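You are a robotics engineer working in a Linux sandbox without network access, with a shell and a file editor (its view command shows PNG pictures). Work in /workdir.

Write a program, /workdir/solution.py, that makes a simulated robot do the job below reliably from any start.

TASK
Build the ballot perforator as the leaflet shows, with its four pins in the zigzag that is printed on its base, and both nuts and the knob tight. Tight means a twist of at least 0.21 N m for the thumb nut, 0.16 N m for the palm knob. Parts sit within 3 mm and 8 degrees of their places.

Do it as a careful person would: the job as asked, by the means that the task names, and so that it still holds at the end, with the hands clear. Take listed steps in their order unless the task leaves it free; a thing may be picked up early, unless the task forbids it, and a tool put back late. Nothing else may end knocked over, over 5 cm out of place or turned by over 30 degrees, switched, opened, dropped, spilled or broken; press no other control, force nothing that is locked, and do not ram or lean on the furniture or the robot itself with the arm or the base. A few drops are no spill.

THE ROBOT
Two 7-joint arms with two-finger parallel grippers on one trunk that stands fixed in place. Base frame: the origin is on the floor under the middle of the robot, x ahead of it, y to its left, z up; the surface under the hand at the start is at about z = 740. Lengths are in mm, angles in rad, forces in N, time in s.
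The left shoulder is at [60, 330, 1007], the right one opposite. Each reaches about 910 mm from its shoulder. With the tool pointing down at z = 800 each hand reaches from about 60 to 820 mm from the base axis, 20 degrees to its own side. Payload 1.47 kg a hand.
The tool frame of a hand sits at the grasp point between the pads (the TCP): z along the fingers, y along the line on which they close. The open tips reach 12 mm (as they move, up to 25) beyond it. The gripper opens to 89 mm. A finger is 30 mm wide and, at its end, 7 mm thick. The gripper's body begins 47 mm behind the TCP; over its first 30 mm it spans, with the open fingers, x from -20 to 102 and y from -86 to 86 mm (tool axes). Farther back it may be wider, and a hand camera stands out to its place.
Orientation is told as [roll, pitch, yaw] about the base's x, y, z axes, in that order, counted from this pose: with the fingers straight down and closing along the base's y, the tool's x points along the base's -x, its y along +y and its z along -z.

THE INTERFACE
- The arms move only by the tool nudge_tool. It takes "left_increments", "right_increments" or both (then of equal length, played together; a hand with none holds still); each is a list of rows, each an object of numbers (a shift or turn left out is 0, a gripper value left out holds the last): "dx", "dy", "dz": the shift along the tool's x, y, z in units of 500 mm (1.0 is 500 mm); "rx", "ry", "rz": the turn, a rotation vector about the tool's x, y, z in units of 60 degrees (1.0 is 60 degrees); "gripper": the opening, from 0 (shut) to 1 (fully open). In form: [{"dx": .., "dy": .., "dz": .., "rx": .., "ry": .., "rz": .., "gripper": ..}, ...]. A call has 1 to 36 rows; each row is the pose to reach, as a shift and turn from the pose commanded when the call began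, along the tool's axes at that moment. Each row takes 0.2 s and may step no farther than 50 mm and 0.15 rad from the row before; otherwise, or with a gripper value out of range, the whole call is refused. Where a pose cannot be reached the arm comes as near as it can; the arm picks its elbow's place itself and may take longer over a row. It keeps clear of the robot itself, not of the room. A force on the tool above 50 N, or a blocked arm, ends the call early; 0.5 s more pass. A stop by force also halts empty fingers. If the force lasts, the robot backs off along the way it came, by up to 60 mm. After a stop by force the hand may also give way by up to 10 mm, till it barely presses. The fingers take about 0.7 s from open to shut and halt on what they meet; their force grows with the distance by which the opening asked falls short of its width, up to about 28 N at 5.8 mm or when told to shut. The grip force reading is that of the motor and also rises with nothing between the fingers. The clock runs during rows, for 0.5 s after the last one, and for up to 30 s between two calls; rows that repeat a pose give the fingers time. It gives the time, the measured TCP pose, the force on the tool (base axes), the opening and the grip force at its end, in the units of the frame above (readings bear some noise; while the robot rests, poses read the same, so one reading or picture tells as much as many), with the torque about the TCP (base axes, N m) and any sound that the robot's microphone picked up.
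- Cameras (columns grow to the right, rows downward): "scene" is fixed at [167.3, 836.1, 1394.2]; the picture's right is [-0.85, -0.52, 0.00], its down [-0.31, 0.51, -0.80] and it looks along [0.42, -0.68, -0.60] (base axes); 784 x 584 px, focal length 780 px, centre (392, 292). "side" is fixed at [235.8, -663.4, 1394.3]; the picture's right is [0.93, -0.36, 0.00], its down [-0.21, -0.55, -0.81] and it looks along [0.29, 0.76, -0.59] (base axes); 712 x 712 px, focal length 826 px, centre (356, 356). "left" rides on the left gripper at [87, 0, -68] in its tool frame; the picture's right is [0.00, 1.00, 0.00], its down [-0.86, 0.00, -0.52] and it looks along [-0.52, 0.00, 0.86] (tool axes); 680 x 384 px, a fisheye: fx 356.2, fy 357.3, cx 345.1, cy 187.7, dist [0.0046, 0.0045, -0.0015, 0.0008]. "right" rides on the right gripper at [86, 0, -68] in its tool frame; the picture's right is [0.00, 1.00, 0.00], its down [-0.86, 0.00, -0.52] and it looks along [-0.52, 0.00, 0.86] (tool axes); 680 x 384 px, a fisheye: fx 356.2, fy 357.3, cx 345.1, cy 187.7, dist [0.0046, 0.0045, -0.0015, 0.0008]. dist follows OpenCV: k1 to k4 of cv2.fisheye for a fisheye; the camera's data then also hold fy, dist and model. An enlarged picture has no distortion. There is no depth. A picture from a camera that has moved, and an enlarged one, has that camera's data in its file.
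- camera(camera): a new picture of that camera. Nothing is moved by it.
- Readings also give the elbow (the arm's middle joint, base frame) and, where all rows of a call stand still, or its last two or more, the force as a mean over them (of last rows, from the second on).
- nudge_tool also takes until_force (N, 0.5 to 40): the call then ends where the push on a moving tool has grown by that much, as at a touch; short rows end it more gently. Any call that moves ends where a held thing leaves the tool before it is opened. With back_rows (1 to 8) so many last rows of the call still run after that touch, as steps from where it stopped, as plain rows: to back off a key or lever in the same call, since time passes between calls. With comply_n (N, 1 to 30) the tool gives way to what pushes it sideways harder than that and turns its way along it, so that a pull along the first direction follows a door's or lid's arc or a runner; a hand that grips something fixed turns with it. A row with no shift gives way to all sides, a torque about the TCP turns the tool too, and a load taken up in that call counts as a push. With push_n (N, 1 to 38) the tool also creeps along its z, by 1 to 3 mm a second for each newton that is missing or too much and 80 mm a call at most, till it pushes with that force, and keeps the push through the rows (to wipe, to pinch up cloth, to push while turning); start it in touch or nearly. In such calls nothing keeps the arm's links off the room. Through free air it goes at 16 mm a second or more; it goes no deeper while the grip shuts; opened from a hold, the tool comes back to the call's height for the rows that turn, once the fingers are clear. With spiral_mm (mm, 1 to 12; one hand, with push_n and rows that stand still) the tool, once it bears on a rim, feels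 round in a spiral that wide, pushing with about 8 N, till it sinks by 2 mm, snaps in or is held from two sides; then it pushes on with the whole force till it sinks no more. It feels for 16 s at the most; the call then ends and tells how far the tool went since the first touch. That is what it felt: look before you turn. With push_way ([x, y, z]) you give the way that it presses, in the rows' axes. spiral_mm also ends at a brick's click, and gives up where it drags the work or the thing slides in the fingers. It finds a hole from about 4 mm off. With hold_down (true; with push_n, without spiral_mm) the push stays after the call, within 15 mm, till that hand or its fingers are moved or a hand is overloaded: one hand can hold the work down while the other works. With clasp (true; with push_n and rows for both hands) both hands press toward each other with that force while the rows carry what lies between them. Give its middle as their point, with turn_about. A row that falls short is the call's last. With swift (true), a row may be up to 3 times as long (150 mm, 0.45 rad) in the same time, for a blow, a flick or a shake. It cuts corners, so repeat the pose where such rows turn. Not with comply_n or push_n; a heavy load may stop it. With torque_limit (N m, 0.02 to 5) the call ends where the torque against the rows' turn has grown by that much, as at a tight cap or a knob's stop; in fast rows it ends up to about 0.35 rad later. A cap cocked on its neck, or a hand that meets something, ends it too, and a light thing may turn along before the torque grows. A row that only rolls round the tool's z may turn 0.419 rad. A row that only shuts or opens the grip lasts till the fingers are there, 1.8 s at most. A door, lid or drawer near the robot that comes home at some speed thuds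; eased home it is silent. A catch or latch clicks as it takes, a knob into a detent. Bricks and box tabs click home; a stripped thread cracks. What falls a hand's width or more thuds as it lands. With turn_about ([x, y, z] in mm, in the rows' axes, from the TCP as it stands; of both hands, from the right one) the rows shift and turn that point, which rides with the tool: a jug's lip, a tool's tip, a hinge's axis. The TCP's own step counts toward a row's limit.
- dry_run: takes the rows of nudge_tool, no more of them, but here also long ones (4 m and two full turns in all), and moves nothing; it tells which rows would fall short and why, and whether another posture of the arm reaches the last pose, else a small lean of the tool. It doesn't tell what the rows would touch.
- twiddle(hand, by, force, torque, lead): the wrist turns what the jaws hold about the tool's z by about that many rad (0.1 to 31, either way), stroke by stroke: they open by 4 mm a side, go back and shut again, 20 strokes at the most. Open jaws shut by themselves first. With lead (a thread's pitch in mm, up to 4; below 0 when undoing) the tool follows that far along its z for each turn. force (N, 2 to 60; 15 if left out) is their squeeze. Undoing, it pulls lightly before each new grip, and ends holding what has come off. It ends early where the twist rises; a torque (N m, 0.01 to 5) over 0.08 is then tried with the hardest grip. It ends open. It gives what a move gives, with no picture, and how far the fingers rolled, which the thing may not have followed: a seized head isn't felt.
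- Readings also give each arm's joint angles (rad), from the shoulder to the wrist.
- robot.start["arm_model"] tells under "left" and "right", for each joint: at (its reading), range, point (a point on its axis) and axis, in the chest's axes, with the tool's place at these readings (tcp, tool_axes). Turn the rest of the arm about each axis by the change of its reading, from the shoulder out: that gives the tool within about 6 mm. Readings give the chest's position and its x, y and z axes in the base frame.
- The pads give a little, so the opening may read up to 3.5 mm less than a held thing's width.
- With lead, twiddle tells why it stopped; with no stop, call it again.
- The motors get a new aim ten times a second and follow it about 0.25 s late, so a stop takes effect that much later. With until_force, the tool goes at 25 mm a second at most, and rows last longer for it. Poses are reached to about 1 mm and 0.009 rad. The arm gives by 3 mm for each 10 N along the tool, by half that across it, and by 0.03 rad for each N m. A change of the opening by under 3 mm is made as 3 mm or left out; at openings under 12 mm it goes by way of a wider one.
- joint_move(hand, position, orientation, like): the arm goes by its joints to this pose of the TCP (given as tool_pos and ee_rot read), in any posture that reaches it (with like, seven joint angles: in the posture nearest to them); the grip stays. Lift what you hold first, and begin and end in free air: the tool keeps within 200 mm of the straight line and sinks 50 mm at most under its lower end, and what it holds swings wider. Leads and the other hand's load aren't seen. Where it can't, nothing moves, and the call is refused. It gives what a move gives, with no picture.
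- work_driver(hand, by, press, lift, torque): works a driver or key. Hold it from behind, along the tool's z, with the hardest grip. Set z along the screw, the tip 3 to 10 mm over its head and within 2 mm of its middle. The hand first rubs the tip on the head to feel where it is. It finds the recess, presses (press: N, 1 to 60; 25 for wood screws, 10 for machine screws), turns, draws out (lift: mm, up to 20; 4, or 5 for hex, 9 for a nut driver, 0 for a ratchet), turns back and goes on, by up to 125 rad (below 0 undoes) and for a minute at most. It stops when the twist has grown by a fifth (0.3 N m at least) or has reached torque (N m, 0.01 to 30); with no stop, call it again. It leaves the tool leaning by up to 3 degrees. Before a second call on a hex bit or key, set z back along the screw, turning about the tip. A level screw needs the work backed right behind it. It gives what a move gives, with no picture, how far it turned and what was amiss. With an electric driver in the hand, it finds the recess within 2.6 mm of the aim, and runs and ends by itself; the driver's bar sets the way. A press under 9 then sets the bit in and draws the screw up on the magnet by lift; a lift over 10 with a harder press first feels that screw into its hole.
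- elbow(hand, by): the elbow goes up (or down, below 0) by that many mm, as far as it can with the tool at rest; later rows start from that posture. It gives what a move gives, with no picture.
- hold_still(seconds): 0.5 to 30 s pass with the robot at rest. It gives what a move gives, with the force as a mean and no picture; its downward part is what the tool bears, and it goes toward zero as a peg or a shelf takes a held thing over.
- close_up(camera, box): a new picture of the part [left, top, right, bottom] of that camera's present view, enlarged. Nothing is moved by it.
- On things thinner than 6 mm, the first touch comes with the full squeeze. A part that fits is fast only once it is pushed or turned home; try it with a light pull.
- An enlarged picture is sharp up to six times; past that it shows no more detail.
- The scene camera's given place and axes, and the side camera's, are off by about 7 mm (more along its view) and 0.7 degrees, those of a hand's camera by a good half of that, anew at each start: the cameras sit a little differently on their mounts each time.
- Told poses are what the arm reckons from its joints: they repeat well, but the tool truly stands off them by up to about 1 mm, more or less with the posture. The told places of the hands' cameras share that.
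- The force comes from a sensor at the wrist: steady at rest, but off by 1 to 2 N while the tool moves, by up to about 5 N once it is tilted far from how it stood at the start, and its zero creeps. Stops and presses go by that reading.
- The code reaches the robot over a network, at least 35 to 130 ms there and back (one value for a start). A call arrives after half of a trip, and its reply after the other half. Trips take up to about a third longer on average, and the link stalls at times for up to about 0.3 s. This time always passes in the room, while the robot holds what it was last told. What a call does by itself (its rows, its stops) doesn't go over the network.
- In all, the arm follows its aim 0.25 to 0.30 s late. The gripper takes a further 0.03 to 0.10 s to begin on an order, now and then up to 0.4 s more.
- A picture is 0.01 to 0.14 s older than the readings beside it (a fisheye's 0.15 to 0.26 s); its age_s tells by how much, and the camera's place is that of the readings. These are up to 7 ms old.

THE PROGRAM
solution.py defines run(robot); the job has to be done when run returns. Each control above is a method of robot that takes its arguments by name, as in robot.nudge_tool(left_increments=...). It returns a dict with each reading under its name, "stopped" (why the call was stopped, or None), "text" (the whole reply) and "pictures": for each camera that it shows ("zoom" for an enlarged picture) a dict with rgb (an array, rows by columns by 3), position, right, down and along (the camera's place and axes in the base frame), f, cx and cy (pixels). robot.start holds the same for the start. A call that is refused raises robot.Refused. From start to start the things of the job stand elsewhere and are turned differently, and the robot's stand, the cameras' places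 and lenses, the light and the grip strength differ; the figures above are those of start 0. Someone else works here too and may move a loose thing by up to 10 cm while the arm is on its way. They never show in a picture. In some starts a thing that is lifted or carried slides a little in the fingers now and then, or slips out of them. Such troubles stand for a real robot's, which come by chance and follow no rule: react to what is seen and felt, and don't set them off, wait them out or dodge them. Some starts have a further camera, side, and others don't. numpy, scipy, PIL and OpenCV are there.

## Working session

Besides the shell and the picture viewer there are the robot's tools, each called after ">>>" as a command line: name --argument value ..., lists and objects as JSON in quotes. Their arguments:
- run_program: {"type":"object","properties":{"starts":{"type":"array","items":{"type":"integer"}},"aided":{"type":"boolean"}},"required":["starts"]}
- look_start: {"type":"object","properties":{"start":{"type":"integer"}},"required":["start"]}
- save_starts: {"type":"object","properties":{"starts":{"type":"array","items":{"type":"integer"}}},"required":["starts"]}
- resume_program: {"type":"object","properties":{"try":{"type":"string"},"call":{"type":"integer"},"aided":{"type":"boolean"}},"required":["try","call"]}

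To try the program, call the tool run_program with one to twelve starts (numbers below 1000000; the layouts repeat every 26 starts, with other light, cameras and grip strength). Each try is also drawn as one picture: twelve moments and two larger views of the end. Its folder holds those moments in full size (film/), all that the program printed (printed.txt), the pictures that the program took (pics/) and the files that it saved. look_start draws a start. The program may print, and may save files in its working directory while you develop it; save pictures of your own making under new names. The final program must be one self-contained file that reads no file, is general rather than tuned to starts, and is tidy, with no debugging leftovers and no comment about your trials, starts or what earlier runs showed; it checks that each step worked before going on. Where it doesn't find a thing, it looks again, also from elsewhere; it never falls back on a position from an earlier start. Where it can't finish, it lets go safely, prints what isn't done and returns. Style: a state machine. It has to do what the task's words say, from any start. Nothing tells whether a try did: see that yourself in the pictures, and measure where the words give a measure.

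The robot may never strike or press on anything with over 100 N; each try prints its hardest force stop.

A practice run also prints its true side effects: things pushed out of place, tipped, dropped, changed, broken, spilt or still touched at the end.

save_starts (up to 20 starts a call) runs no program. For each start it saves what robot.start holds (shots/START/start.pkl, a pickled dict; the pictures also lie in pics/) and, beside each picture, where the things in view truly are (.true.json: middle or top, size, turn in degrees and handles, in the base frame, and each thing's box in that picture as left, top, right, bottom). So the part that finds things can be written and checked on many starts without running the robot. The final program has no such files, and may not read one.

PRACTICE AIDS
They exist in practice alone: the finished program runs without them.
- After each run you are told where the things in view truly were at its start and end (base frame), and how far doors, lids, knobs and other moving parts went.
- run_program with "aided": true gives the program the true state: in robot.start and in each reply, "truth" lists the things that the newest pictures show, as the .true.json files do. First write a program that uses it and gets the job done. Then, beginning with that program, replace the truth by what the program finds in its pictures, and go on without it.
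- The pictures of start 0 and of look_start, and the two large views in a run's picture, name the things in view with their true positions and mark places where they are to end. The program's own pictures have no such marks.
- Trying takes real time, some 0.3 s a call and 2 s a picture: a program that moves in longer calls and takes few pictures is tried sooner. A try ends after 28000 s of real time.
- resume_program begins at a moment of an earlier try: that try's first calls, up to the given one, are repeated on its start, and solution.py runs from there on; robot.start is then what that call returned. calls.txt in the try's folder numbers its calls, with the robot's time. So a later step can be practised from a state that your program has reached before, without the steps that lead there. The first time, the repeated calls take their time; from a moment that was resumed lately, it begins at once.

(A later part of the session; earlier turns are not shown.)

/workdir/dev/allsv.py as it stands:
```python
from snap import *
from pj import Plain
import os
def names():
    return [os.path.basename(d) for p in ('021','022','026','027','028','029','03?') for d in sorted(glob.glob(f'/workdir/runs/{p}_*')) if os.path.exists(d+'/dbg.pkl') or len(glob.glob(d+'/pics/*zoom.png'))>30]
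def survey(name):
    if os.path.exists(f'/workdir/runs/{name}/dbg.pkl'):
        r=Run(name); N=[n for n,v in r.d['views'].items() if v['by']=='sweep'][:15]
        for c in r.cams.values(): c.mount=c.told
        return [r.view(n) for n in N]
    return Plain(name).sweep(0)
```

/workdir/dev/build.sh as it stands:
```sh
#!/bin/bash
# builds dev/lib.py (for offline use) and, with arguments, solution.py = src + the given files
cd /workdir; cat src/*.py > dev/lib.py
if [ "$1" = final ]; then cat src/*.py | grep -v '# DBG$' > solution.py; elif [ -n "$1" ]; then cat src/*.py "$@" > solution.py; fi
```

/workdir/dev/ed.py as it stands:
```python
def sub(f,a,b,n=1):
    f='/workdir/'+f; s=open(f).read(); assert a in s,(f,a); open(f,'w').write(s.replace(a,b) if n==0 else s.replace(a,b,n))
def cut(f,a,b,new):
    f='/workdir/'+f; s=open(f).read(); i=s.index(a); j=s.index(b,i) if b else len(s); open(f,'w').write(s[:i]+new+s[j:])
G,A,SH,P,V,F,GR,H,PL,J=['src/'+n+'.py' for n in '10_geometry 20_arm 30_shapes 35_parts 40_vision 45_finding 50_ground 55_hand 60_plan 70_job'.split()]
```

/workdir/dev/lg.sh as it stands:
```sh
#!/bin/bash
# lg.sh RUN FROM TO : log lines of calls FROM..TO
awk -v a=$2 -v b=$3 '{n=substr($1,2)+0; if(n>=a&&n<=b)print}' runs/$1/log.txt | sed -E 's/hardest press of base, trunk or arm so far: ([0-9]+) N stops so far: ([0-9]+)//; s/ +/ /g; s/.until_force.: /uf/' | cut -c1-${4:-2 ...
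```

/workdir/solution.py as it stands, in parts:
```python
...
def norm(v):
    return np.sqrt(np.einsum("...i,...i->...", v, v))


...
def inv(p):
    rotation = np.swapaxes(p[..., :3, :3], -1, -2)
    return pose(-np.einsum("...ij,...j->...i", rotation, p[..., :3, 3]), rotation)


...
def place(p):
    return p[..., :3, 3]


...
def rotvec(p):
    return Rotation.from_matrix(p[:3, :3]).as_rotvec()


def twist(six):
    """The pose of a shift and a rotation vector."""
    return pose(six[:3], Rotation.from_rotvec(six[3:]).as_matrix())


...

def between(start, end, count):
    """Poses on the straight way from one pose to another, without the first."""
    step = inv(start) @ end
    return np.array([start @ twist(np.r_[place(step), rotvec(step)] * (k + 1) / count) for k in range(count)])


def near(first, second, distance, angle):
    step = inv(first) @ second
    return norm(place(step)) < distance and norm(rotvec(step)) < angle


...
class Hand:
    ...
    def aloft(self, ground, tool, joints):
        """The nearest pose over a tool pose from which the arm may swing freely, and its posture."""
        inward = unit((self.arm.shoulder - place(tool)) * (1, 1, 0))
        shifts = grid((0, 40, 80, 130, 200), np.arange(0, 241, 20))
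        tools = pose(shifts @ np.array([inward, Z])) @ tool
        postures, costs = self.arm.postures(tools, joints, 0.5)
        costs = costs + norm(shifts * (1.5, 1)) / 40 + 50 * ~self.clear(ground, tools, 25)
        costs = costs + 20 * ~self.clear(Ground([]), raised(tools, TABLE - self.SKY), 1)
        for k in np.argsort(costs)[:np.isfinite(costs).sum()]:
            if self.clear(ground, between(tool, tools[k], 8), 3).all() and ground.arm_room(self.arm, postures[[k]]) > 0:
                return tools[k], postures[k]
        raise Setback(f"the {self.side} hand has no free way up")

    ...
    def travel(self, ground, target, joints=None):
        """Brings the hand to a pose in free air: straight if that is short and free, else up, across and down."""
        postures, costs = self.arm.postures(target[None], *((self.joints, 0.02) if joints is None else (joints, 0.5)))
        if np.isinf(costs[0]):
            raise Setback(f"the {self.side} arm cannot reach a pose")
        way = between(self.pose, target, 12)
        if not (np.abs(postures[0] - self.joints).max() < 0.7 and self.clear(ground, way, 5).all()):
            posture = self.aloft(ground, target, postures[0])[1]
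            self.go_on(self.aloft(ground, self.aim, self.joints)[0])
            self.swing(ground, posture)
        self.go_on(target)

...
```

```bash
cd /workdir/dev && cat > /tmp/e.py <<'E'
from ed import *
cut(H,"def between(start, end, count):","def near(",'''def between(start, end):
    """Poses close together on the straight way from one pose to another, without the first."""
    step = inv(start) @ end
    count = max(10, int(norm(place(step)) / 10 + norm(rotvec(step)) / 0.08))
    return np.array([start @ twist(np.r_[place(step), rotvec(step)] * (k + 1) / count) for k in range(count)])


''')
sub(H,"between(tool, tools[k], 8)","between(tool, tools[k])"); sub(H,"between(self.pose, target, 12)","between(self.pose, target)")
E
PYTHONPATH=. python /tmp/e.py; grep -n "between(" ../src/*.py; bash build.sh; cd ..; bash dev/lg.sh 034_start20021 415 478 170
```

```text
../src/10_geometry.py:69:def angle_between(a, b):
../src/10_geometry.py:79:    return turn(unit(np.cross(a, b)), angle_between(a, b))
../src/55_hand.py:32:def between(start, end):
../src/55_hand.py:186:            if self.clear(ground, between(tool, tools[k]), 3).all() and ground.arm_room(self.arm, postures[[k]]) > 0:
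../src/55_hand.py:237:        way = between(self.pose, target)
../src/55_hand.py:258:                      + self.lens["f"] * angle_between(local, Z)[:, None] * unit(local[:, :2])).clip(0, (680, 384))
../src/60_plan.py:108:        return 0.0 if angle_between(axis, -Z) < rad(7) and abs(carry(load.pose, load.kind.waist * Z)[0]) < 5 else np.inf
../src/60_plan.py:110:        sight = angle_between(axis, place(hand.camera.mount) - place(load.pose))
../src/70_job.py:117:        print('HUNT', part.kind.name, '%.2f' % quality, part.middle, 'tilt %.0f' % np.degrees(angle_between(part.pose[:3, 2], Z)))  # DBG
#415 r nudge 8 {uf6} p 473.7 164.1 857.2 F -0.6 0.1 -0.1 w 19.5 24.3
#416 r nudge 7 p 473.1 163.7 852.4 F -0.8 0.5 -0.2 w 19.5 24.0
#416 probed buffer sleeve 48.0 [0. 0.] [0. 0. 0.]
#417 r nudge 11 {uf5} p 473.3 163.6 809.1 F -0.6 0.7 -0.1 w 19.5 24.2
#418 r nudge 3 {uf4} p 473.3 163.8 807.9 F -1.0 0.0 1.9 w 19.5 23.9
#419 r nudge 1 p 473.9 163.6 807.2 F -0.4 0.2 0.4 w 28.7 0.0
#420 r nudge 3 p 473.7 163.6 903.3 F -0.2 -0.4 0.0 w 28.7 0.1
#420 verify
#421 fit buffer sleeve q 0.82 [0.14 0.27 0.02] [-0.08 -0.67 0. ]
#421 VERIFY buffer sleeve 0.83 [0.61 0.27 0.75]
#421 done
#421 Fitted: buffer sleeve.
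#421 choose
#421 PART pin plate [395. -55. 744.] left cost 0.1 pitch/roll [0. 0.]
#421 approach
#422 r nudge 1 p 473.2 163.5 923.8 F -0.4 0.3 0.5 w 28.7 0.1
#423 r joint p 538.0 -303.1 1050.3 F -0.3 0.3 -0.1 w 28.7 0.0
#424 r joint p 271.3 -530.3 1060.1 F -0.5 0.0 0.0 w 28.7 0.1
#425 l nudge 1 p 270.1 529.7 1060.0 F -0.4 0.9 -0.3 w 63.7 0.0
#426 l joint p 467.0 308.9 1014.1 F -0.3 0.7 -0.4 w 63.7 0.1
#427 l joint p 393.6 -55.5 916.7 F 0.0 0.7 -0.3 w 63.7 0.0
#428 l nudge 3 p 395.5 -55.4 817.7 F -0.4 0.5 -0.1 w 63.7 0.0
#429 fit pin plate q 0.54 [ 0.07 0.75 -0.03] [-0.07 -0.06 -0.21]
#429 pick
#430 l nudge 1 p 394.3 -55.6 803.1 F -0.1 0.8 -0.5 w 63.7 0.0
#431 l nudge 8 {uf6} p 395.2 -56.0 767.0 F -0.3 0.6 0.0 w 63.7 0.0
#432 l nudge 5 {uf4} p 395.1 -56.2 763.0 F -0.1 0.9 0.2 w 63.7 0.1
#433 l nudge 1 p 394.8 -56.2 763.2 F -0.4 0.3 0.1 w 52.1 23.3
#434 l nudge 3 p 394.3 -55.8 798.3 F -0.5 1.2 -1.7 w 52.1 23.9
#434 inspect
#435 fit pin plate q 0.56 [-0.89 0.21 0.24] [0.06 0.1 0.04]
#435 align
#436 l nudge 4 p 394.5 -56.1 918.0 F 0.0 0.9 -1.9 w 52.1 24.3
#437 l joint p 590.7 181.2 919.3 F -0.5 0.6 -1.8 w 52.1 23.9
#438 l nudge 1 p 590.8 180.6 900.4 F -0.5 0.8 -1.4 w 52.1 23.6
#439 fit base q 0.70 [-0.88 -0.58 -0.7 ] [-0.11 -0.04 -0.28]
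#440 l nudge 3 p 513.9 115.5 883.9 F -0.4 1.0 -2.0 w 52.1 23.7
#441 fit pin plate q 0.58 [-0.09 0.22 0.02] [ 0.06 -0.02 0.08]
#441 insert
#442 l nudge 8 {uf6} p 514.2 115.0 869.9 F -0.2 0.5 -1.7 w 52.1 23.8
#443 l nudge 7 p 514.7 114.8 867.3 F -1.5 1.3 2.7 w 52.1 23.7
#444 l nudge 4 p 514.5 114.8 867.5 F 0.7 0.2 2.5 w 52.1 23.9
#445 l nudge 4 p 514.5 114.8 867.5 F 0.7 0.2 2.6 w 52.1 24.1
#446 l nudge 4 p 514.4 114.8 867.5 F 0.6 0.3 2.5 w 52.1 24.0
#447 l nudge 4 p 514.5 114.8 867.4 F 0.1 1.5 2.4 w 52.1 24.0
#448 l nudge 4 p 514.4 114.7 867.4 F 0.1 1.6 2.5 w 52.1 24.2
#449 l nudge 4 p 514.6 114.8 867.3 F -1.6 1.6 3.1 w 52.1 23.8
#450 l nudge 4 p 514.7 114.8 867.2 F -1.8 1.6 3.3 w 52.1 24.4
#451 l nudge 4 p 514.7 114.8 867.2 F -1.8 1.6 3.3 w 52.1 23.9
#452 l nudge 4 p 514.7 114.8 867.3 F -1.1 0.1 3.0 w 52.1 24.2
#453 l nudge 4 p 514.7 114.8 867.3 F -0.9 0.2 2.8 w 52.1 23.5
#454 l nudge 4 p 513.4 115.6 866.9 F 0.5 -0.3 2.6 w 52.1 23.4
#455 l nudge 4 p 513.4 115.6 866.8 F 0.5 1.2 3.1 w 52.1 23.9
#456 l nudge 4 p 513.4 115.5 866.6 F -0.4 2.5 3.5 w 52.1 23.3
#457 l nudge 4 p 513.4 115.4 866.5 F -0.4 2.5 3.6 w 52.1 23.8
#458 l nudge 4 p 514.2 114.4 866.1 F -1.1 1.5 2.5 w 52.1 24.2
#459 l nudge 4 p 515.0 113.8 865.7 F -1.8 1.0 2.2 w 52.1 24.1
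#460 l nudge 4 p 515.3 114.3 865.8 F -1.4 -0.5 2.3 w 52.1 24.1
#461 l nudge 4 p 515.6 114.3 865.7 F -1.3 -0.5 2.3 w 52.1 23.8
#462 l nudge 4 p 514.6 116.0 865.8 F 0.2 -0.6 1.8 w 52.1 23.9
#463 l nudge 4 p 513.5 116.9 865.6 F 0.1 0.2 0.8 w 52.1 24.2
#464 l nudge 4 p 512.5 116.8 865.3 F -0.2 1.3 0.2 w 52.1 24.3
#465 l nudge 4 p 512.5 116.7 865.4 F -0.4 1.3 0.0 w 52.1 24.0
#466 l nudge 4 p 512.0 115.4 865.4 F -0.7 1.1 -0.5 w 52.1 24.2
#467 l nudge 4 p 512.3 114.7 865.5 F -0.6 1.1 -0.7 w 52.1 23.9
#467 probed pin plate 46.0 [0.68 2.09] [-0.68 2.09 0. ]
#468 l nudge 8 {uf6} p 512.4 113.9 854.4 F 0.7 1.4 2.4 w 52.1 23.3
#469 l nudge 7 p 512.1 114.1 847.2 F 0.3 0.1 -0.4 w 52.1 23.5
#469 probed pin plate 28.0 [0. 0.] [0. 0. 0.]
#470 l nudge 6 {uf5} p 512.1 114.3 826.2 F -0.6 0.8 -1.4 w 52.1 23.6 stopped in row 6 (left hand): FORCE
#471 l nudge 1 p 512.1 114.3 826.3 F -0.6 0.9 -0.2 w 60.7 0.0
#472 l nudge 3 p 511.9 114.2 903.5 F -0.6 0.6 -0.6 w 60.7 0.0
#472 verify
#473 fit pin plate q 0.37 [-2.26 -0.2 3.53] [-0.44 -3.02 -0.04]
#473 fit pin plate q 0.41 [-0.37 0.68 8.95] [-0.3 0.79 0.19]
#473 VERIFY pin plate 0.41 [-0.49 0.62 48.95]
#473 check_seat
#474 l nudge 1 p 512.0 114.2 903.0 F -0.6 0.6 -0.6 w 88.8 0.0
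#475 l joint p 514.6 116.9 915.7 F -0.6 0.5 -0.9 w 88.8 0.1
#477 l joint p 514.1 114.7 915.0 F -0.2 0.9 -0.6 w 88.8 0.0
```

```bash
cd /workdir && python dev/dv.py 034_start20021 429 439 441 473 && cat src/40_vision.py
```

```text
# ---------------------------------------------------------------------------------------------- pictures

@dataclass
class Camera:
    """A hand's camera: where it is said to sit, where it was measured to sit, and how it sees the table's colour."""
    told: np.ndarray
    mount: np.ndarray
    table_hue: np.ndarray = None


def log_colours(rgb, floor):
    """Lightness, redness and blueness on a log scale, so that shade changes the first one only."""
    red, green, blue = np.moveaxis(np.log(rgb.astype(np.float32) + floor), -1, 0)
    return np.dstack([(red + green + blue) / 3, red - green, blue - green])


def sample(image, pixels):
    pixels = pixels.astype(np.float32)
    return cv2.remap(image, pixels[..., 0], pixels[..., 1], cv2.INTER_LINEAR, borderMode=cv2.BORDER_REPLICATE)


class View:
    """One enlarged picture of a hand's camera."""

    def __init__(self, picture, camera, tool, opening):
        self.rgb, self.f = picture["rgb"], picture["f"]
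        self.centre = np.array([picture["cx"], picture["cy"]]) - 0.5
        self.camera, self.tool = camera, tool
        self.fingers = Thing(Kind("fingers", "black", gripper(round(opening)).solids[:11]), tool)

    @property
    @functools.lru_cache(maxsize=5)
    def colours(self):
        return log_colours(self.rgb, 14.0)

    @property
    def pose(self):
        return self.tool @ self.camera.mount

    def project(self, points):
        local = carry(inv(self.pose), points)
        return self.centre + self.f * local[..., :2] / np.maximum(local[..., 2:], 1.0)

    def rays(self, pixels):
        return np.concatenate([(pixels - self.centre) / self.f, np.ones_like(pixels[..., :1])], -1) @ self.pose[:3, :3].T

    def holds(self, pixels, border=4):
        return np.all((pixels > border) & (pixels < np.array(self.rgb.shape[1::-1]) - 1 - border), -1)


def visible_edges(thing, eye, others, step):
    """Samples of the edges of a thing that can be seen from a point: places, directions and weights."""
    kind, local = thing.kind, carry(inv(thing.pose), eye)
    rows = np.concatenate([item.edges(local, step) for item in kind.solids + kind.marks])
    points = carry(thing.pose, rows[:, :3])
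    way, far = unit(points - eye), norm(points - eye)
    free = kind.entry(thing.pose, eye, way, -0.15) > far
    for other in others:
        offset = other.middle - eye
        if other is not thing and np.any(norm(np.cross(way, offset)) < other.kind.size / 2 + 2):
            free &= other.kind.entry(other.pose, eye, way, 0.7) > far - 2.5
    return points[free], rows[free, 3:6] @ thing.pose[:3, :3].T, rows[free, 6]


def motion(points, normals, frame):
    """How far samples move across their edges for a small shift and turn in a frame's axes."""
    normals = normals @ frame[:3, :3]
    return np.c_[normals, np.cross(carry(inv(frame), points), normals)]


class Probe:
    """The edges that a picture shows within some mm to either side of a thing's expected edges."""

    def __init__(self, thing, view, others, reach):
        eye = place(view.pose)
        points, ways, weights = visible_edges(thing, eye, [*others, view.fingers], thing.kind.size / 60)
        pixels = view.project(points)
        inside = view.holds(pixels)
        points, ways, pixels, self.weights = points[inside], ways[inside], pixels[inside], weights[inside]
        self.view, self.points, self.normals = view, points, unit(np.cross(ways, points - eye))
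        self.pixel = carry(inv(view.pose), thing.middle)[2].clip(30) / view.f
        self.step = max(0.7 * self.pixel, reach / 40)
        count = int(reach / self.step) + 7
        self.offsets = np.arange(-count, count + 1) * self.step
        self.strength = self.found = np.zeros((0, len(self.offsets)))
        if len(points):
            self.scan(pixels, unit(view.project(points + 0.1 * ways) - pixels))

    def scan(self, pixels, along):
        across = along[:, ::-1] * (1, -1)
        across = across * np.sum((self.view.project(self.points + self.normals) - pixels) * across, 1)[:, None]
        coarse = self.step / self.pixel
        image = cv2.GaussianBlur(self.view.colours, (0, 0), 0.5 * coarse) if coarse > 1.2 else self.view.colours
        spots = pixels[:, None] + self.offsets[:, None] * across[:, None]
        profile = np.mean([sample(image, spots + k * along[:, None]) for k in (-3, -1.5, 0, 1.5, 3)], 0)
        sharp, soft = (ndimage.gaussian_filter1d(profile, width, 1, order=1) for width in (1.2, 4.0))
        slope = norm((sharp - soft) * (1, 1.5, 1.5)) * (np.sum(sharp * (sharp - soft), -1) > 0)
        before, after = np.roll(slope, 1, 1), np.roll(slope, -1, 1)
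        peak = (slope > before) & (slope >= after) & self.view.holds(spots, 2)
        peak[:, :3] = peak[:, -3:] = False
        above_noise = np.maximum(slope - 0.003, 0)
        self.strength = peak * above_noise / (above_noise + 0.012)
        self.found = self.offsets + peak * self.step * (after - before) / (4 * slope - 2 * before - 2 * after + 1e-9)

    def nearest(self, expected, tolerance):
        """For each sample the most likely edge near its expected offset, and how much it counts."""
        tolerance = max(tolerance, 0.8 * self.pixel)
        merit = self.strength * np.exp(-0.5 * ((self.found - np.reshape(expected, (-1, 1))) / tolerance) ** 2)
        rows, best = np.arange(len(merit)), merit.argmax(1)
        return self.found[rows, best], merit[rows, best] * self.weights

    def merits(self, shifts, tolerance):
        """The support for each of many sets of offsets."""
        span = np.arange(-int(2.5 * tolerance / self.step) - 1, int(2.5 * tolerance / self.step) + 2)
        bell = -0.5 * (span * self.step / max(tolerance, self.step)) ** 2
        table = np.exp(ndimage.grey_dilation(np.log(self.strength + 1e-3), structure=bell[None]))
        table[:, [0, -1]] = 0
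        columns = np.clip(np.rint((shifts - self.offsets[0]) / self.step), 0, table.shape[1] - 1).astype(int)
        return table[np.arange(len(table)), columns] @ self.weights


EDGE_NOISE = 0.5  # mm; more than one sample's scatter, since neighbours err together
SIZE_NOISE = 0.015  # by what share gloss and blur make a small round part look larger or smaller


def settle(probes, motions, start, spread, pull, tolerances):
    """Robust least squares: the change that brings the samples onto edges, drawn lightly toward `pull`."""
    change = start
    for tolerance in tolerances:
        normal, right = np.diag(spread ** -2.0), pull / spread ** 2
        for probe, rates in zip(probes, motions):
            found, weight = probe.nearest(rates @ change, tolerance)
            normal = normal + rates.T * weight @ rates / EDGE_NOISE ** 2
            right = right + rates.T * weight @ found / EDGE_NOISE ** 2
        change = np.linalg.solve(normal, right)
    return change


def search(probes, motions, spread, reach):
    """A narrowing random search for the change with the most support."""
    random = np.random.default_rng(0)
    changes = random.normal(size=(700, len(spread))) * spread * random.uniform(0, 1.2, (700, 1))
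    for tolerance in reach * np.geomspace(0.16, 0.04, 6):
        merit = sum(probe.merits(changes @ rates.T, tolerance) for probe, rates in zip(probes, motions))
        merit = merit * (1 - 0.004 * np.sum((changes / spread) ** 2, 1))
        best = changes[np.argsort(-merit)[:30]]
        a, b, c = best[random.integers(30, size=(3, 400))]
        changes = np.vstack([best, a + (b - c) * random.uniform(0, 0.8, (400, len(spread)))])
    return best[0]


def support(probes):
    """The share of the expected edges that the pictures show, from 0 to 1."""
    return (sum(probe.nearest(0.0, 0.35)[1].sum() for probe in probes)
            / (sum(probe.weights.sum() for probe in probes) + 5))


def fit(thing, views, others, reach, spread, axes=np.eye(3)):
    """The pose near a thing's own that best explains the pictures, and its support.

    spread says how far it may be off (three shifts, three turns in degrees, along the given axes).
    """
    spread = np.r_[spread[:3], rad(spread[3:]), SIZE_NOISE * thing.kind.round] + 1e-5
    guess, total = Thing(thing.kind, thing.pose), np.zeros(7)
    others = [other for other in others if other is not thing]
    for share in (1.0, 0.4, 0.15, 0.0):
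        near = max(share * reach, 1.0)
        probes = [Probe(guess, view, others, near) for view in views]
        frame = pose(guess.middle, axes)
        motions = [np.c_[motion(probe.points, probe.normals, frame), np.sum(probe.normals * (probe.points - guess.middle), 1)]
                   for probe in probes]
        change = search(probes, motions, share * spread, near) if near > 1 else np.zeros(7)
        change = settle(probes, motions, change, spread, -total, [max(0.3, 0.06 * near)] * 2 + [0.2] * 2)[:6]
        guess.pose, total[:6] = frame @ twist(change) @ inv(frame) @ guess.pose, total[:6] + change
    return guess.pose, support([Probe(guess, view, others, 1.0) for view in views])


ARM_ERROR = np.r_[[0.25] * 3, [0.001] * 3]  # how far a told pose of a hand may be from the true one


def calibrate(camera, thing, views, others):
    """Finds where a camera truly sits, and where a thing on the table stands that it saw from several sides.

    Returns how far each useful view still misses the thing.
    """
    spread = np.r_[3.5, 3.5, 8.0, [0.008] * 3, 10, 10, 0.5, 1e-5, 1e-5, 0.1]
    marks = []
    for view in views:
        seen, quality = fit(thing, [view], others, 20, (7, 7, 5, 0.6, 0.6, 2))
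        probe = Probe(Thing(thing.kind, seen), view, [other for other in others if other is not thing], 1.0)
        found, weight = probe.nearest(0.0, 0.3)
        if quality > 0.4:
            edge = probe.points + found[:, None] * probe.normals
            marks.append((view, carry(inv(seen), probe.points), carry(inv(view.pose), edge),
                          probe.normals @ view.pose[:3, :3], weight / EDGE_NOISE ** 2))
    misses = np.zeros(len(marks))
    for tolerance in (50, 50, 2, 1, 0.5, 0.5):
        moved = inv(camera.told) @ camera.mount
        total = np.r_[place(moved), rotvec(moved), 0, 0, thing.pose[2, 3] - TABLE, 0, 0, 0]
        normal, right = np.diag(spread ** -2.0), -total / spread ** 2
        for k, (view, model, edge, normals, weight) in enumerate(marks):
            points, normals = carry(thing.pose, model), normals @ view.pose[:3, :3].T
            miss = np.sum((carry(view.pose, edge) - points) * normals, 1)
            rows = np.c_[-motion(points, normals, view.pose), motion(points, normals, thing.pose), miss]
            sums = rows.T * weight @ rows
            slack = np.diag((ARM_ERROR * (1 + (misses[k] / tolerance) ** 2)) ** -2.0)
            sums -= sums[:, :6] @ np.linalg.solve(sums[:6, :6] + slack, sums[:6])
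            normal, right = normal + sums[:12, :12], right + sums[:12, 12]
            misses[k] = np.sqrt(np.average(miss ** 2, weights=weight))
        change = np.linalg.solve(normal, right)
        camera.mount, thing.pose = camera.mount @ twist(change[:6]), thing.pose @ twist(change[6:])
    return misses
```

View /workdir/v/a.png

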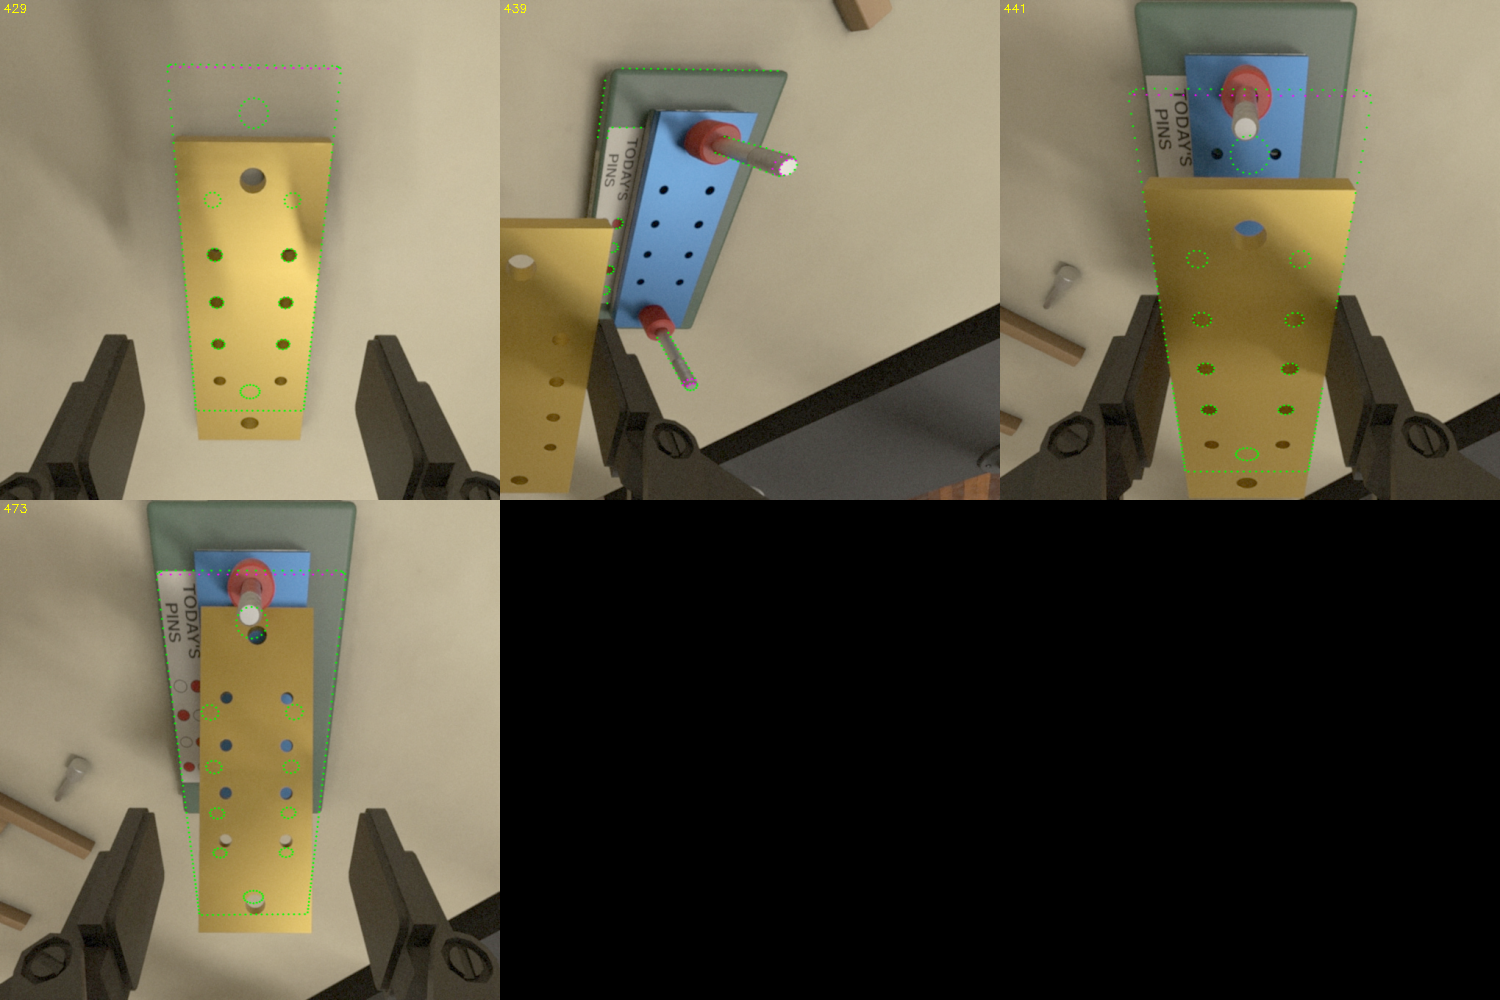

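```bash
cd /workdir; sed -n 95,256p src/45_finding.py; sed -n 36,75p src/35_parts.py; grep -n "pin plate" runs/034_start20021/log.txt | grep -v "fit \|probed" | cut -c1-150 | head -30
```

```text
                    (inside / inside.sum() - ring / ring.sum()).astype(np.float32) / 2))
    return out


def misleading(views, known):
    """A map of where other things often have a part's colour: along the leaflet and beyond the table's edges."""
    table = np.subtract(*evidence(views, "table", TABLE, known))
    doubt = np.uint8(np.minimum(table.mean(0), table.mean(1, keepdims=True)) < -0.2)
    for leaflet in (thing for thing in known if thing.kind is LEAFLET):
        cells = (carry(leaflet.pose, LEAFLET.hull * (1.03, 1.5, 1))[:, :2] - AREA[0]) / CELL
        cv2.fillConvexPoly(doubt, cv2.convexHull(cells[:, ::-1].astype(np.int32)), 1)
    return cv2.dilate(doubt, np.ones((17, 17), np.uint8))


def likely_places(kind, views, known, count, level=TABLE):
    """The poses on a level at which a kind's footprint best covers its colour, with a score up to 1."""
    backdrops = [thing for thing in known if level > TABLE + 15 and thing.kind.colour not in (kind.colour, LEAFLET.colour)]
    maps = {height: evidence(views, kind.colour, level + height, known, backdrops) for height in {s[1] for s in stencils(kind)}}
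    best, which, apart = -1, 0, int(0.3 * kind.size / CELL)
    for k, (where, height, stencil) in enumerate(stencils(kind)):
        scores = cv2.filter2D(np.subtract(*maps[height]), -1, stencil, borderType=cv2.BORDER_CONSTANT)
        if kind is PIN:  # a long edge looks like a pin, but goes on beyond its ends
            beyond = np.rint(where[:2, 2] * kind.size / CELL).astype(int)
            scores -= 0.6 * np.max([np.roll(scores, way * beyond, (0, 1)) for way in (-1, 1)], 0).clip(0.2) - 0.12
        best, which = np.maximum(best, scores), np.where(scores > best, k, which)
    coloured = cv2.boxFilter(maps[height][0], -1, stencil.shape, normalize=False) / np.sum(stencil > 0)
    best = best * np.minimum(coloured / 0.3, 1) * (1 - 0.55 * misleading(views, known))
    for _ in range(count):
        i, j = np.unravel_index(best.argmax(), best.shape)
        if best[i, j] < 0.18:
            return
        yield pose([*(AREA[0] + CELL * np.array([i, j])), level]) @ stencils(kind)[which[i, j]][0], best[i, j]
        best[max(i - apart, 0):i + apart + 1, max(j - apart, 0):j + apart + 1] = 0


def best_views(thing, views, others, count):
    """The pictures that show most of a thing's edges."""
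    shown = [view.holds(view.project(visible_edges(thing, place(view.pose), [*others, view.fingers], thing.kind.size / 20)[0]))
             .sum() for view in views]
    return [views[k] for k in np.argsort(shown)[::-1][:count] if shown[k] > 0.4 * max(shown)]


def measure(thing, views, others, slack):
    """Fits a thing that lies somewhere, given how many mm it may be off."""
    kind, yaw = thing.kind, 100 * slack / thing.kind.size
    if kind in PLATES:
        where, quality = fit(thing, views, others, 3 * slack, slack * np.array([1, 1, 1.2, 2.2, 1, 0.8]), thing.pose[:3, :3])
        sunk = TABLE - carry(where, kind.hull)[:, 2].min()
        return raised(where, max(sunk - 1, 0)), quality
    if kind.round and abs(thing.pose[2, 2]) > 0.99:
        yaw = 0
    return fit(thing, views, others, 3 * slack, (slack, slack, 0.3, 0, 0, yaw))


def best_fit(results):
    return max(results, key=lambda result: result[1])


def presence(thing, views, others, slack=1.5):
    """How well the best of some pictures shows a thing where it is thought to be."""
    return max((measure(thing, [view], others, slack)[1] for view in best_views(thing, views, others, 3)), default=0)


def guesses(kind, where):
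    """The poses that look alike from above."""
    if kind.name == BASE.name:
        return [where, where @ spin(Z, np.pi)]
    if kind in PLATES:
        return [where] + [raised(where, 11) @ spin(X, rad(roll)) for roll in (-16, 0, 16)]
    return [where]


SURE = 0.45  # the support that shows a thing to be there
FAINT = 0.3  # the support that will do where it is expected


def find(kind, views, known, count, discord=1.5):
    """Up to so many things of a kind, besides the things known, in pictures that may disagree by `discord` mm."""
    found = []
    for where, score in likely_places(kind, views, known, 2 * count + 2) if count else ():
        if sum(merit > 0.7 * score for merit, _ in found) >= count:
            break
        chosen = best_views(Thing(kind, where), views, known, 3)
        if chosen:
            slack = 2.5 if kind.round else 5
            where, _ = best_fit(measure(Thing(kind, guess), chosen, known, slack) for guess in guesses(kind, where))
            quality = presence(Thing(kind, where), chosen, known, discord)
            if quality > SURE:
                found.append((score * quality, Thing(kind, where)))
    return [thing for _, thing in sorted(found, key=lambda pair: -pair[0])[:count]]


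def coverage(thing, views):
    """The share of a thing's outline in the pictures that has its colour."""
    areas = [unhidden(view, []) - unhidden(view, [thing]) for view in views]
    coloured = [area * colour_masks(view)[thing.kind.colour] for area, view in zip(areas, views)]
    return sum(map(np.sum, coloured)) / (sum(map(np.sum, areas)) + 1)


def find_leaflet(views):
    """The leaflet, which faces the robot from the far half of the table; None if it is not to be seen."""
    leaflets = [Thing(LEAFLET, where) for where, _ in likely_places(LEAFLET, views, [], 10)
                if where[0, 3] > AREA[:, 0].mean() and where[0, 1] > 0.8]
    leaflet, share = best_fit([(None, 0), *((leaflet, coverage(leaflet, views)) for leaflet in leaflets)])
    if share < SURE:
        return None
    chosen = best_views(leaflet, views, [], 3)
    starts = leaflet.pose @ pose(10 * Y) @ spin(Z, rad([0, -4, 4]))
    return Thing(LEAFLET, best_fit(measure(Thing(LEAFLET, start), chosen, [], 5) for start in starts)[0])


def attitudes(kind, where):
    """The ways in which a part may have come to lie, given a pose that matches its footprint."""
    if kind in PLATES:
        angles = grid([0], (0, -10, 10, -22, 22, -38, 38), (0, -15, 15, -32, 32, -55, 55, 90))
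    elif kind is PIN:
        angles = grid((0, -12, 12, 180, 168, 192), (55, 70, 84, 100, 120), [0])
    else:
        angles = np.vstack([grid(np.arange(0, 360, 30 / max(np.sin(rad(tilt)), 0.01)), [tilt], [0])
                            for tilt in range(0, 181, 30)])
    turns = spin(Z, heading(where[:3, 1]) - np.pi / 2) @ pose(rotation=Rotation.from_euler("ZYX", rad(angles)).as_matrix())
    foot, height = place(where) - place(kind.lying(where)), Thing(kind, where).middle[2]
    poses = [pose(foot) @ kind.lying(each) for each in turns]
    if kind.round:
        return poses
    return [raised(each, max(height - Thing(kind, each).middle[2], TABLE - foot[2])) for each in poses]


def orient(thing, views, others):
    """The pose of a part that may lie in any way, from close pictures of several sides, and its support."""
    kind = thing.kind
    spread = np.array([1, 1, 1.2, 2.2, 1.2, 1] if kind in PLATES else [1, 1, 1, 2.5, 2.5, 0])

    def refit(where, slack):
        return fit(Thing(kind, where), views, others, 2.5 * slack, slack * spread, where[:3, :3])

    def judged(where):
        return where, np.mean([fit(Thing(kind, where), [view], others, 3, (1, 1, 1, 0.3, 0.3, 0.3))[1] for view in views])

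    foot = carry(thing.pose, kind.hull)[:, 2].min()
    spots = [(where, score - 0.004 * abs(level - foot)) for level in max(foot - 12, TABLE) + np.array([0, 6, 12, 20, 30])
             for where, score in likely_places(kind, views, others, 2, level)
             if norm(Thing(kind, where).middle - thing.middle) < 45]
    start, _ = best_fit([(thing.pose, 0), *spots])
    results = sorted((refit(where, 4 + kind.size / 80) for where in attitudes(kind, start)), key=lambda result: -result[1])
    where, quality = best_fit(judged(refit(where, 2)[0]) for where, _ in results[:6])
    if kind is SLEEVE and where[:3, 2] @ (Z - X / 2) < 0:  # its ends are alike, so the nearer one counts as its top
        where = where @ spin(X, np.pi, kind.middle)
    return where, quality


def read_zigzag(base, views):
    """The holes whose dots are red on the base's label, or None if that is not clear in each column."""
    dots, redness = carry(base.pose, np.c_[LABEL_DOTS, np.full(8, BASE_TOP)]), []
    for view in views:
        pixels = view.project(dots)
        if view.holds(pixels).all():
            redness.append(sample(view.colours, pixels[None])[0, :, 1])
    lead = np.diff(np.median(redness, 0).reshape(4, 2))[:, 0] if redness else np.zeros(4)
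    return PIN_HOLES[2 * np.arange(4) + (lead > 0)] if np.all(np.abs(lead) > 0.25) else None


LABEL_DOTS = grid((-3.85, 15.0, 33.85, 52.7), (-41.85, -32.15))
POST_BORES = [(x, 0, 4.5) for x in (-POST_X, POST_X)]


def drilled_plate(name, colour, thickness):
    holes = POST_BORES + [(x, y, 2.8) for x, y in PIN_HOLES]
    return Kind(name, colour, [Box((-75, -26, 0), (75, 26, thickness))], [Marks(thickness, holes)],
                width=52, waist=thickness / 2, depths=tuple(thickness / 2 - np.array([1.2, 2.2, 3.2, 4.2])))


BASE = Kind("base", "green",
            [Box((-94.8, -49.7, 0), (94.8, 49.7, BASE_TOP), fillet=4)]
            + [Lathe([(4, BASE_TOP), (4, POST_TOP - 2.7), (3, POST_TOP - 0.3)], (x, 0)) for x in (-POST_X, POST_X)],
            [Marks(BASE_TOP, [(x, y, 3.7) for x, y in LABEL_DOTS], ((-65.1, 65.1), (-47.65, -26.35)))])
DIE = drilled_plate("die plate", "grey", 8)
GUIDE = drilled_plate("guide plate", "blue", 10)
CARRIER = drilled_plate("pin plate", "yellow", 8)
PRESS = Kind("press plate", "black", [Box((-75, -26, 0), (75, 26, 9.5)), Lathe([(3, 9.5), (3, 19), (2.2, 21)])],
             [Marks(9.5, POST_BORES)], width=52, waist=GUIDE.waist, depths=GUIDE.depths)
SLEEVE = Kind("buffer sleeve", "red", [Lathe([(8.9, 0), (9.94, 1.5), (9.94, 18.5), (8.9, 20)])],
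              [Marks(20, [(0, 0, 4.5)]), Marks(0, [(0, 0, 4.5)], facing=-1)],
              width=20, waist=11, depths=(7, 4, 1), drops=(0, 12, 24))
PIN = Kind("marking pin", "steel", [Lathe([(1.1, -40), (2.5, -37.8), (2.5, -6), (6, -6), (6, 5.8)])],
           tilt=rad(83.5), width=12, depths=(6, 5, 4), drops=(0, 3.5, 8, 13, 18))
NUT = Kind("thumb nut", "yellow", [Lathe([(8, 0), (8, 4.6), (14.7, 4.6), (14.7, 12.8), (13.7, 14)])],
           [Marks(14, [(0, 0, 4.2)]), Marks(0, [(0, 0, 4.2)], facing=-1)], width=29.5, waist=8.7, depths=(6.5, 4.5, 3.5))
KNOB = Kind("palm knob", "black", [Lathe([(9, 0), (9, 14), (18.85, 17.3), (18.85, 26.7), (14, 29.8), (3, 32)], smooth=True)],
            width=38, waist=22, depths=(12, 9, 6))
REST = Kind("plate rest", "wood",
            [Box((56, -75, 0), (68, 75, 12)), Box((-56, -75, 0), (-68, 75, 12)), Box((-56, -12, 0), (56, 12, 4))])
BLOCK = Kind("pin block", "wood", [Box((-90, -22, 0), (90, 22, 30))],
             [Marks(30, [(x, 0, 3.2) for x in (-66, -22, 22, 66)])])
LEAFLET = Kind("leaflet", "paper", [Box((-210, 0, 0), (210, 2, 300), frame=spin(X, rad(-28)))])
PLATES = (DIE, GUIDE, CARRIER, PRESS)
TIGHT = {NUT: 0.21, KNOB: 0.16}  # N m


def tip_reach(opening):
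    """How far the finger tips stand beyond the TCP: they advance on their links as they close."""
    return np.sqrt(54.7 ** 2 - (opening / 2 - 9.35) ** 2) - 30.04
441:#421 PART pin plate [395. -55. 744.] left cost 0.1 pitch/roll [0. 0.]
503:#473 VERIFY pin plate 0.41 [-0.49  0.62 48.95]
509:#480 VERIFY pin plate 0.34 [  0.42  -0.9  -10.46]
534:#516 MISSING ['pin plate']
535:#516 Setback: no pin plate is to be seen.
565:#560 HUNT pin plate 0.55 [491.55 138.27 832.2 ] tilt 32
567:#560 PART pin plate [492. 138. 832.] left cost 0.1 pitch/roll [-32.  -0.]
625:#612 Setback: the pin plate does not go in.
705:#686 Setback: the pin plate does not go in.
721:#698 MOVED pin plate [414.0, -42.0, 744.0] -80.0
744:#732 PART pin plate [410. -20. 744.] right cost 0.0 pitch/roll [0. 0.]
802:#784 Setback: the pin plate does not go in.
886:#863 Setback: the pin plate does not go in.
902:#875 MOVED pin plate [427.0, -34.0, 744.0] -40.0
928:#912 PART pin plate [410. -20. 744.] right cost 0.0 pitch/roll [0. 0.]
985:#963 Setback: the pin plate does not go in.
1069:#1042 Setback: the pin plate does not go in.
1108:#1089 PART pin plate [410. -20. 744.] right cost 0.0 pitch/roll [0. 0.]
1165:#1140 Setback: the pin plate does not go in.
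1249:#1219 Setback: the pin plate does not go in.
1261:#1228 Not done: pin plate not fitted, marking pin not fitted, marking pin not fitted, marking pin not fitted, marking pin not fitted, press plate
```

```bash
cd /workdir/dev && cat dv.py && cat t_orient.py && cat t_stud.py && cat t_all.py && grep -n "PIN_HOLES =" ../src/*.py
```

```text
"""offline helpers for runs made with dev/dbg.py;  CLI: dv.py run n1 n2 ... -> v/a.png with fit overlays"""
from ld import *
ALL={k.name:k for k in [*KINDS.values(),LEAFLET]}
class Run:
    def __init__(s,run):
        s.dir=sorted(glob.glob(f'/workdir/runs/{run}' if '_' in str(run) else f'/workdir/runs/*_start{run}'))[-1]; s.d=pickle.load(open(s.dir+'/dbg.pkl','rb')); s.cams={h:Camera(*c) for h,c in s.d['cams'].items()}; s.fits=s.d['fits']
    def view(s,n):
        z=dict(s.d['views'][n],rgb=cv2.imread(f'{s.dir}/my{n:04d}.jpg')[:,:,::-1].copy()); return View(z,s.cams[z['hand']],z['tool'],z['w'])
    def things(s,l): return [Thing(ALL[n],p) for n,p in l if n in ALL]
    def pic(s,n,crop=False):
        v=s.view(n); F=[f for f in s.fits if f['n']==n]
        if not F: return draw(v,[])
        best={}
        for f in sorted(F,key=lambda f:f['q']): best[f['kind']]=f
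        T=[Thing(ALL[f['kind']],f['pose']) for f in best.values()]
        return draw(v,T,s.things(F[-1]['others']),crop=T[0] if crop else None)
if __name__=='__main__':
    r=Run(sys.argv[1]); N=[min(r.d["views"],key=lambda k:abs(k-int(a))) for a in sys.argv[2:]]; c=min(len(N),4 if len(N)>6 else 3)
    mont([r.pic(n) for n in N],'/workdir/v/a.png',c,min(600,1500//c),[str(n) for n in N])
"""re-run orient on the logged hunts"""
from allsv import *
import re
for name in [n for n in names() if os.path.exists(f'/workdir/runs/{n}/dbg.pkl') and n[:3] in sys.argv[3].split(',')][int(sys.argv[1])::int(sys.argv[2])]:
    for l in open(f'/workdir/runs/{name}/log.txt'):
        m=re.match(r'#(\d+) HUNT (.*) (\d\.\d\d) \[(.*)\] tilt (\d+)',l)
        if not m or 'plate' not in m[2] and int(m[1])%4: continue
        n=int(m[1]); K=ALL[m[2]]; mid=np.array(m[4].split(),float)
        try: j,r=job(name,n-1)
        except Exception as e: print(name,e); continue
        V=[r.view(k) for k in sorted(k for k in r.d['views'] if k<=n)[-3:]]
        others=[t for t in j.around() if not (t.kind is K and t in j.things)]
        P=[w for w,s in likely_places(K,V,others,3) if norm(Thing(K,w).middle-mid)<40]
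        if not P: print(name,n,K.name,m[3],'no place'); continue
        w,q=orient(Thing(K,P[0]),V,others)
        print(name,n,K.name,m[3],m[5],'-> %.2f'%q,'%.0f'%np.degrees(angle_between(w[:3,2],Z)),'d%.1f'%norm(Thing(K,w).middle-mid),flush=True)
from t_pin2 import *
import re
for name in runs():
    for l in open(f'/workdir/runs/{name}/log.txt'):
        m=re.match(r'#(\d+) HUNT press plate ([\d.]+)',l)
        if m and float(m[2])>0.5:
            r=Run(name); n=int(m[1]); V=[r.view(k) for k in sorted(k for k in r.d['views'] if k<=n)[-3:]]; f=max((f for f in r.fits if f['n']==n),key=lambda f:f['q'])
            w,q=orient(Thing(PRESS,f['pose']),V,r.things(f['others'])); print(name,l.strip(),'->','%.2f'%q,w[:3,2],place(w))
from t_pin2 import *
A=[]
for name in runs():
    r,V,T=data(name); first=r.things(r.d['first']); out=[]
    for K in (PIN,KNOB,NUT,SLEEVE,DIE,GUIDE,CARRIER,PRESS):
        known=[t for t in first if t.kind is not K]; P=np.array(T[K.name]); tr=[0]*len(P); fa=[]
        for w,s in likely_places(K,V,known,10):
            d=norm(P-Thing(K,w).middle)
            if d.min()<0.6*K.size: tr[d.argmin()]=max(tr[d.argmin()],s)
            else: fa.append((s,*Thing(K,w).middle[:2]))
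        out.append('%.2f/%.2f'%(min(tr),fa[0][0] if fa else 0)+('@%d,%d'%fa[0][1:] if fa and fa[0][0]>min(tr)-0.2 else ''))
    A.append([[float(x) for x in o.split('@')[0].split('/')] for o in out]); bad=[(k,o) for k,o in enumerate(out) if A[-1][k][0]-A[-1][k][1]<0.12]
    if bad: print(name,bad)
A=np.array(A); print(A[:,:,0].min(0),A[:,:,1].max(0),np.median(A[:,:,1],0))
../src/35_parts.py:35:PIN_HOLES = grid((-33, -11, 11, 33), (-14, 14))
```

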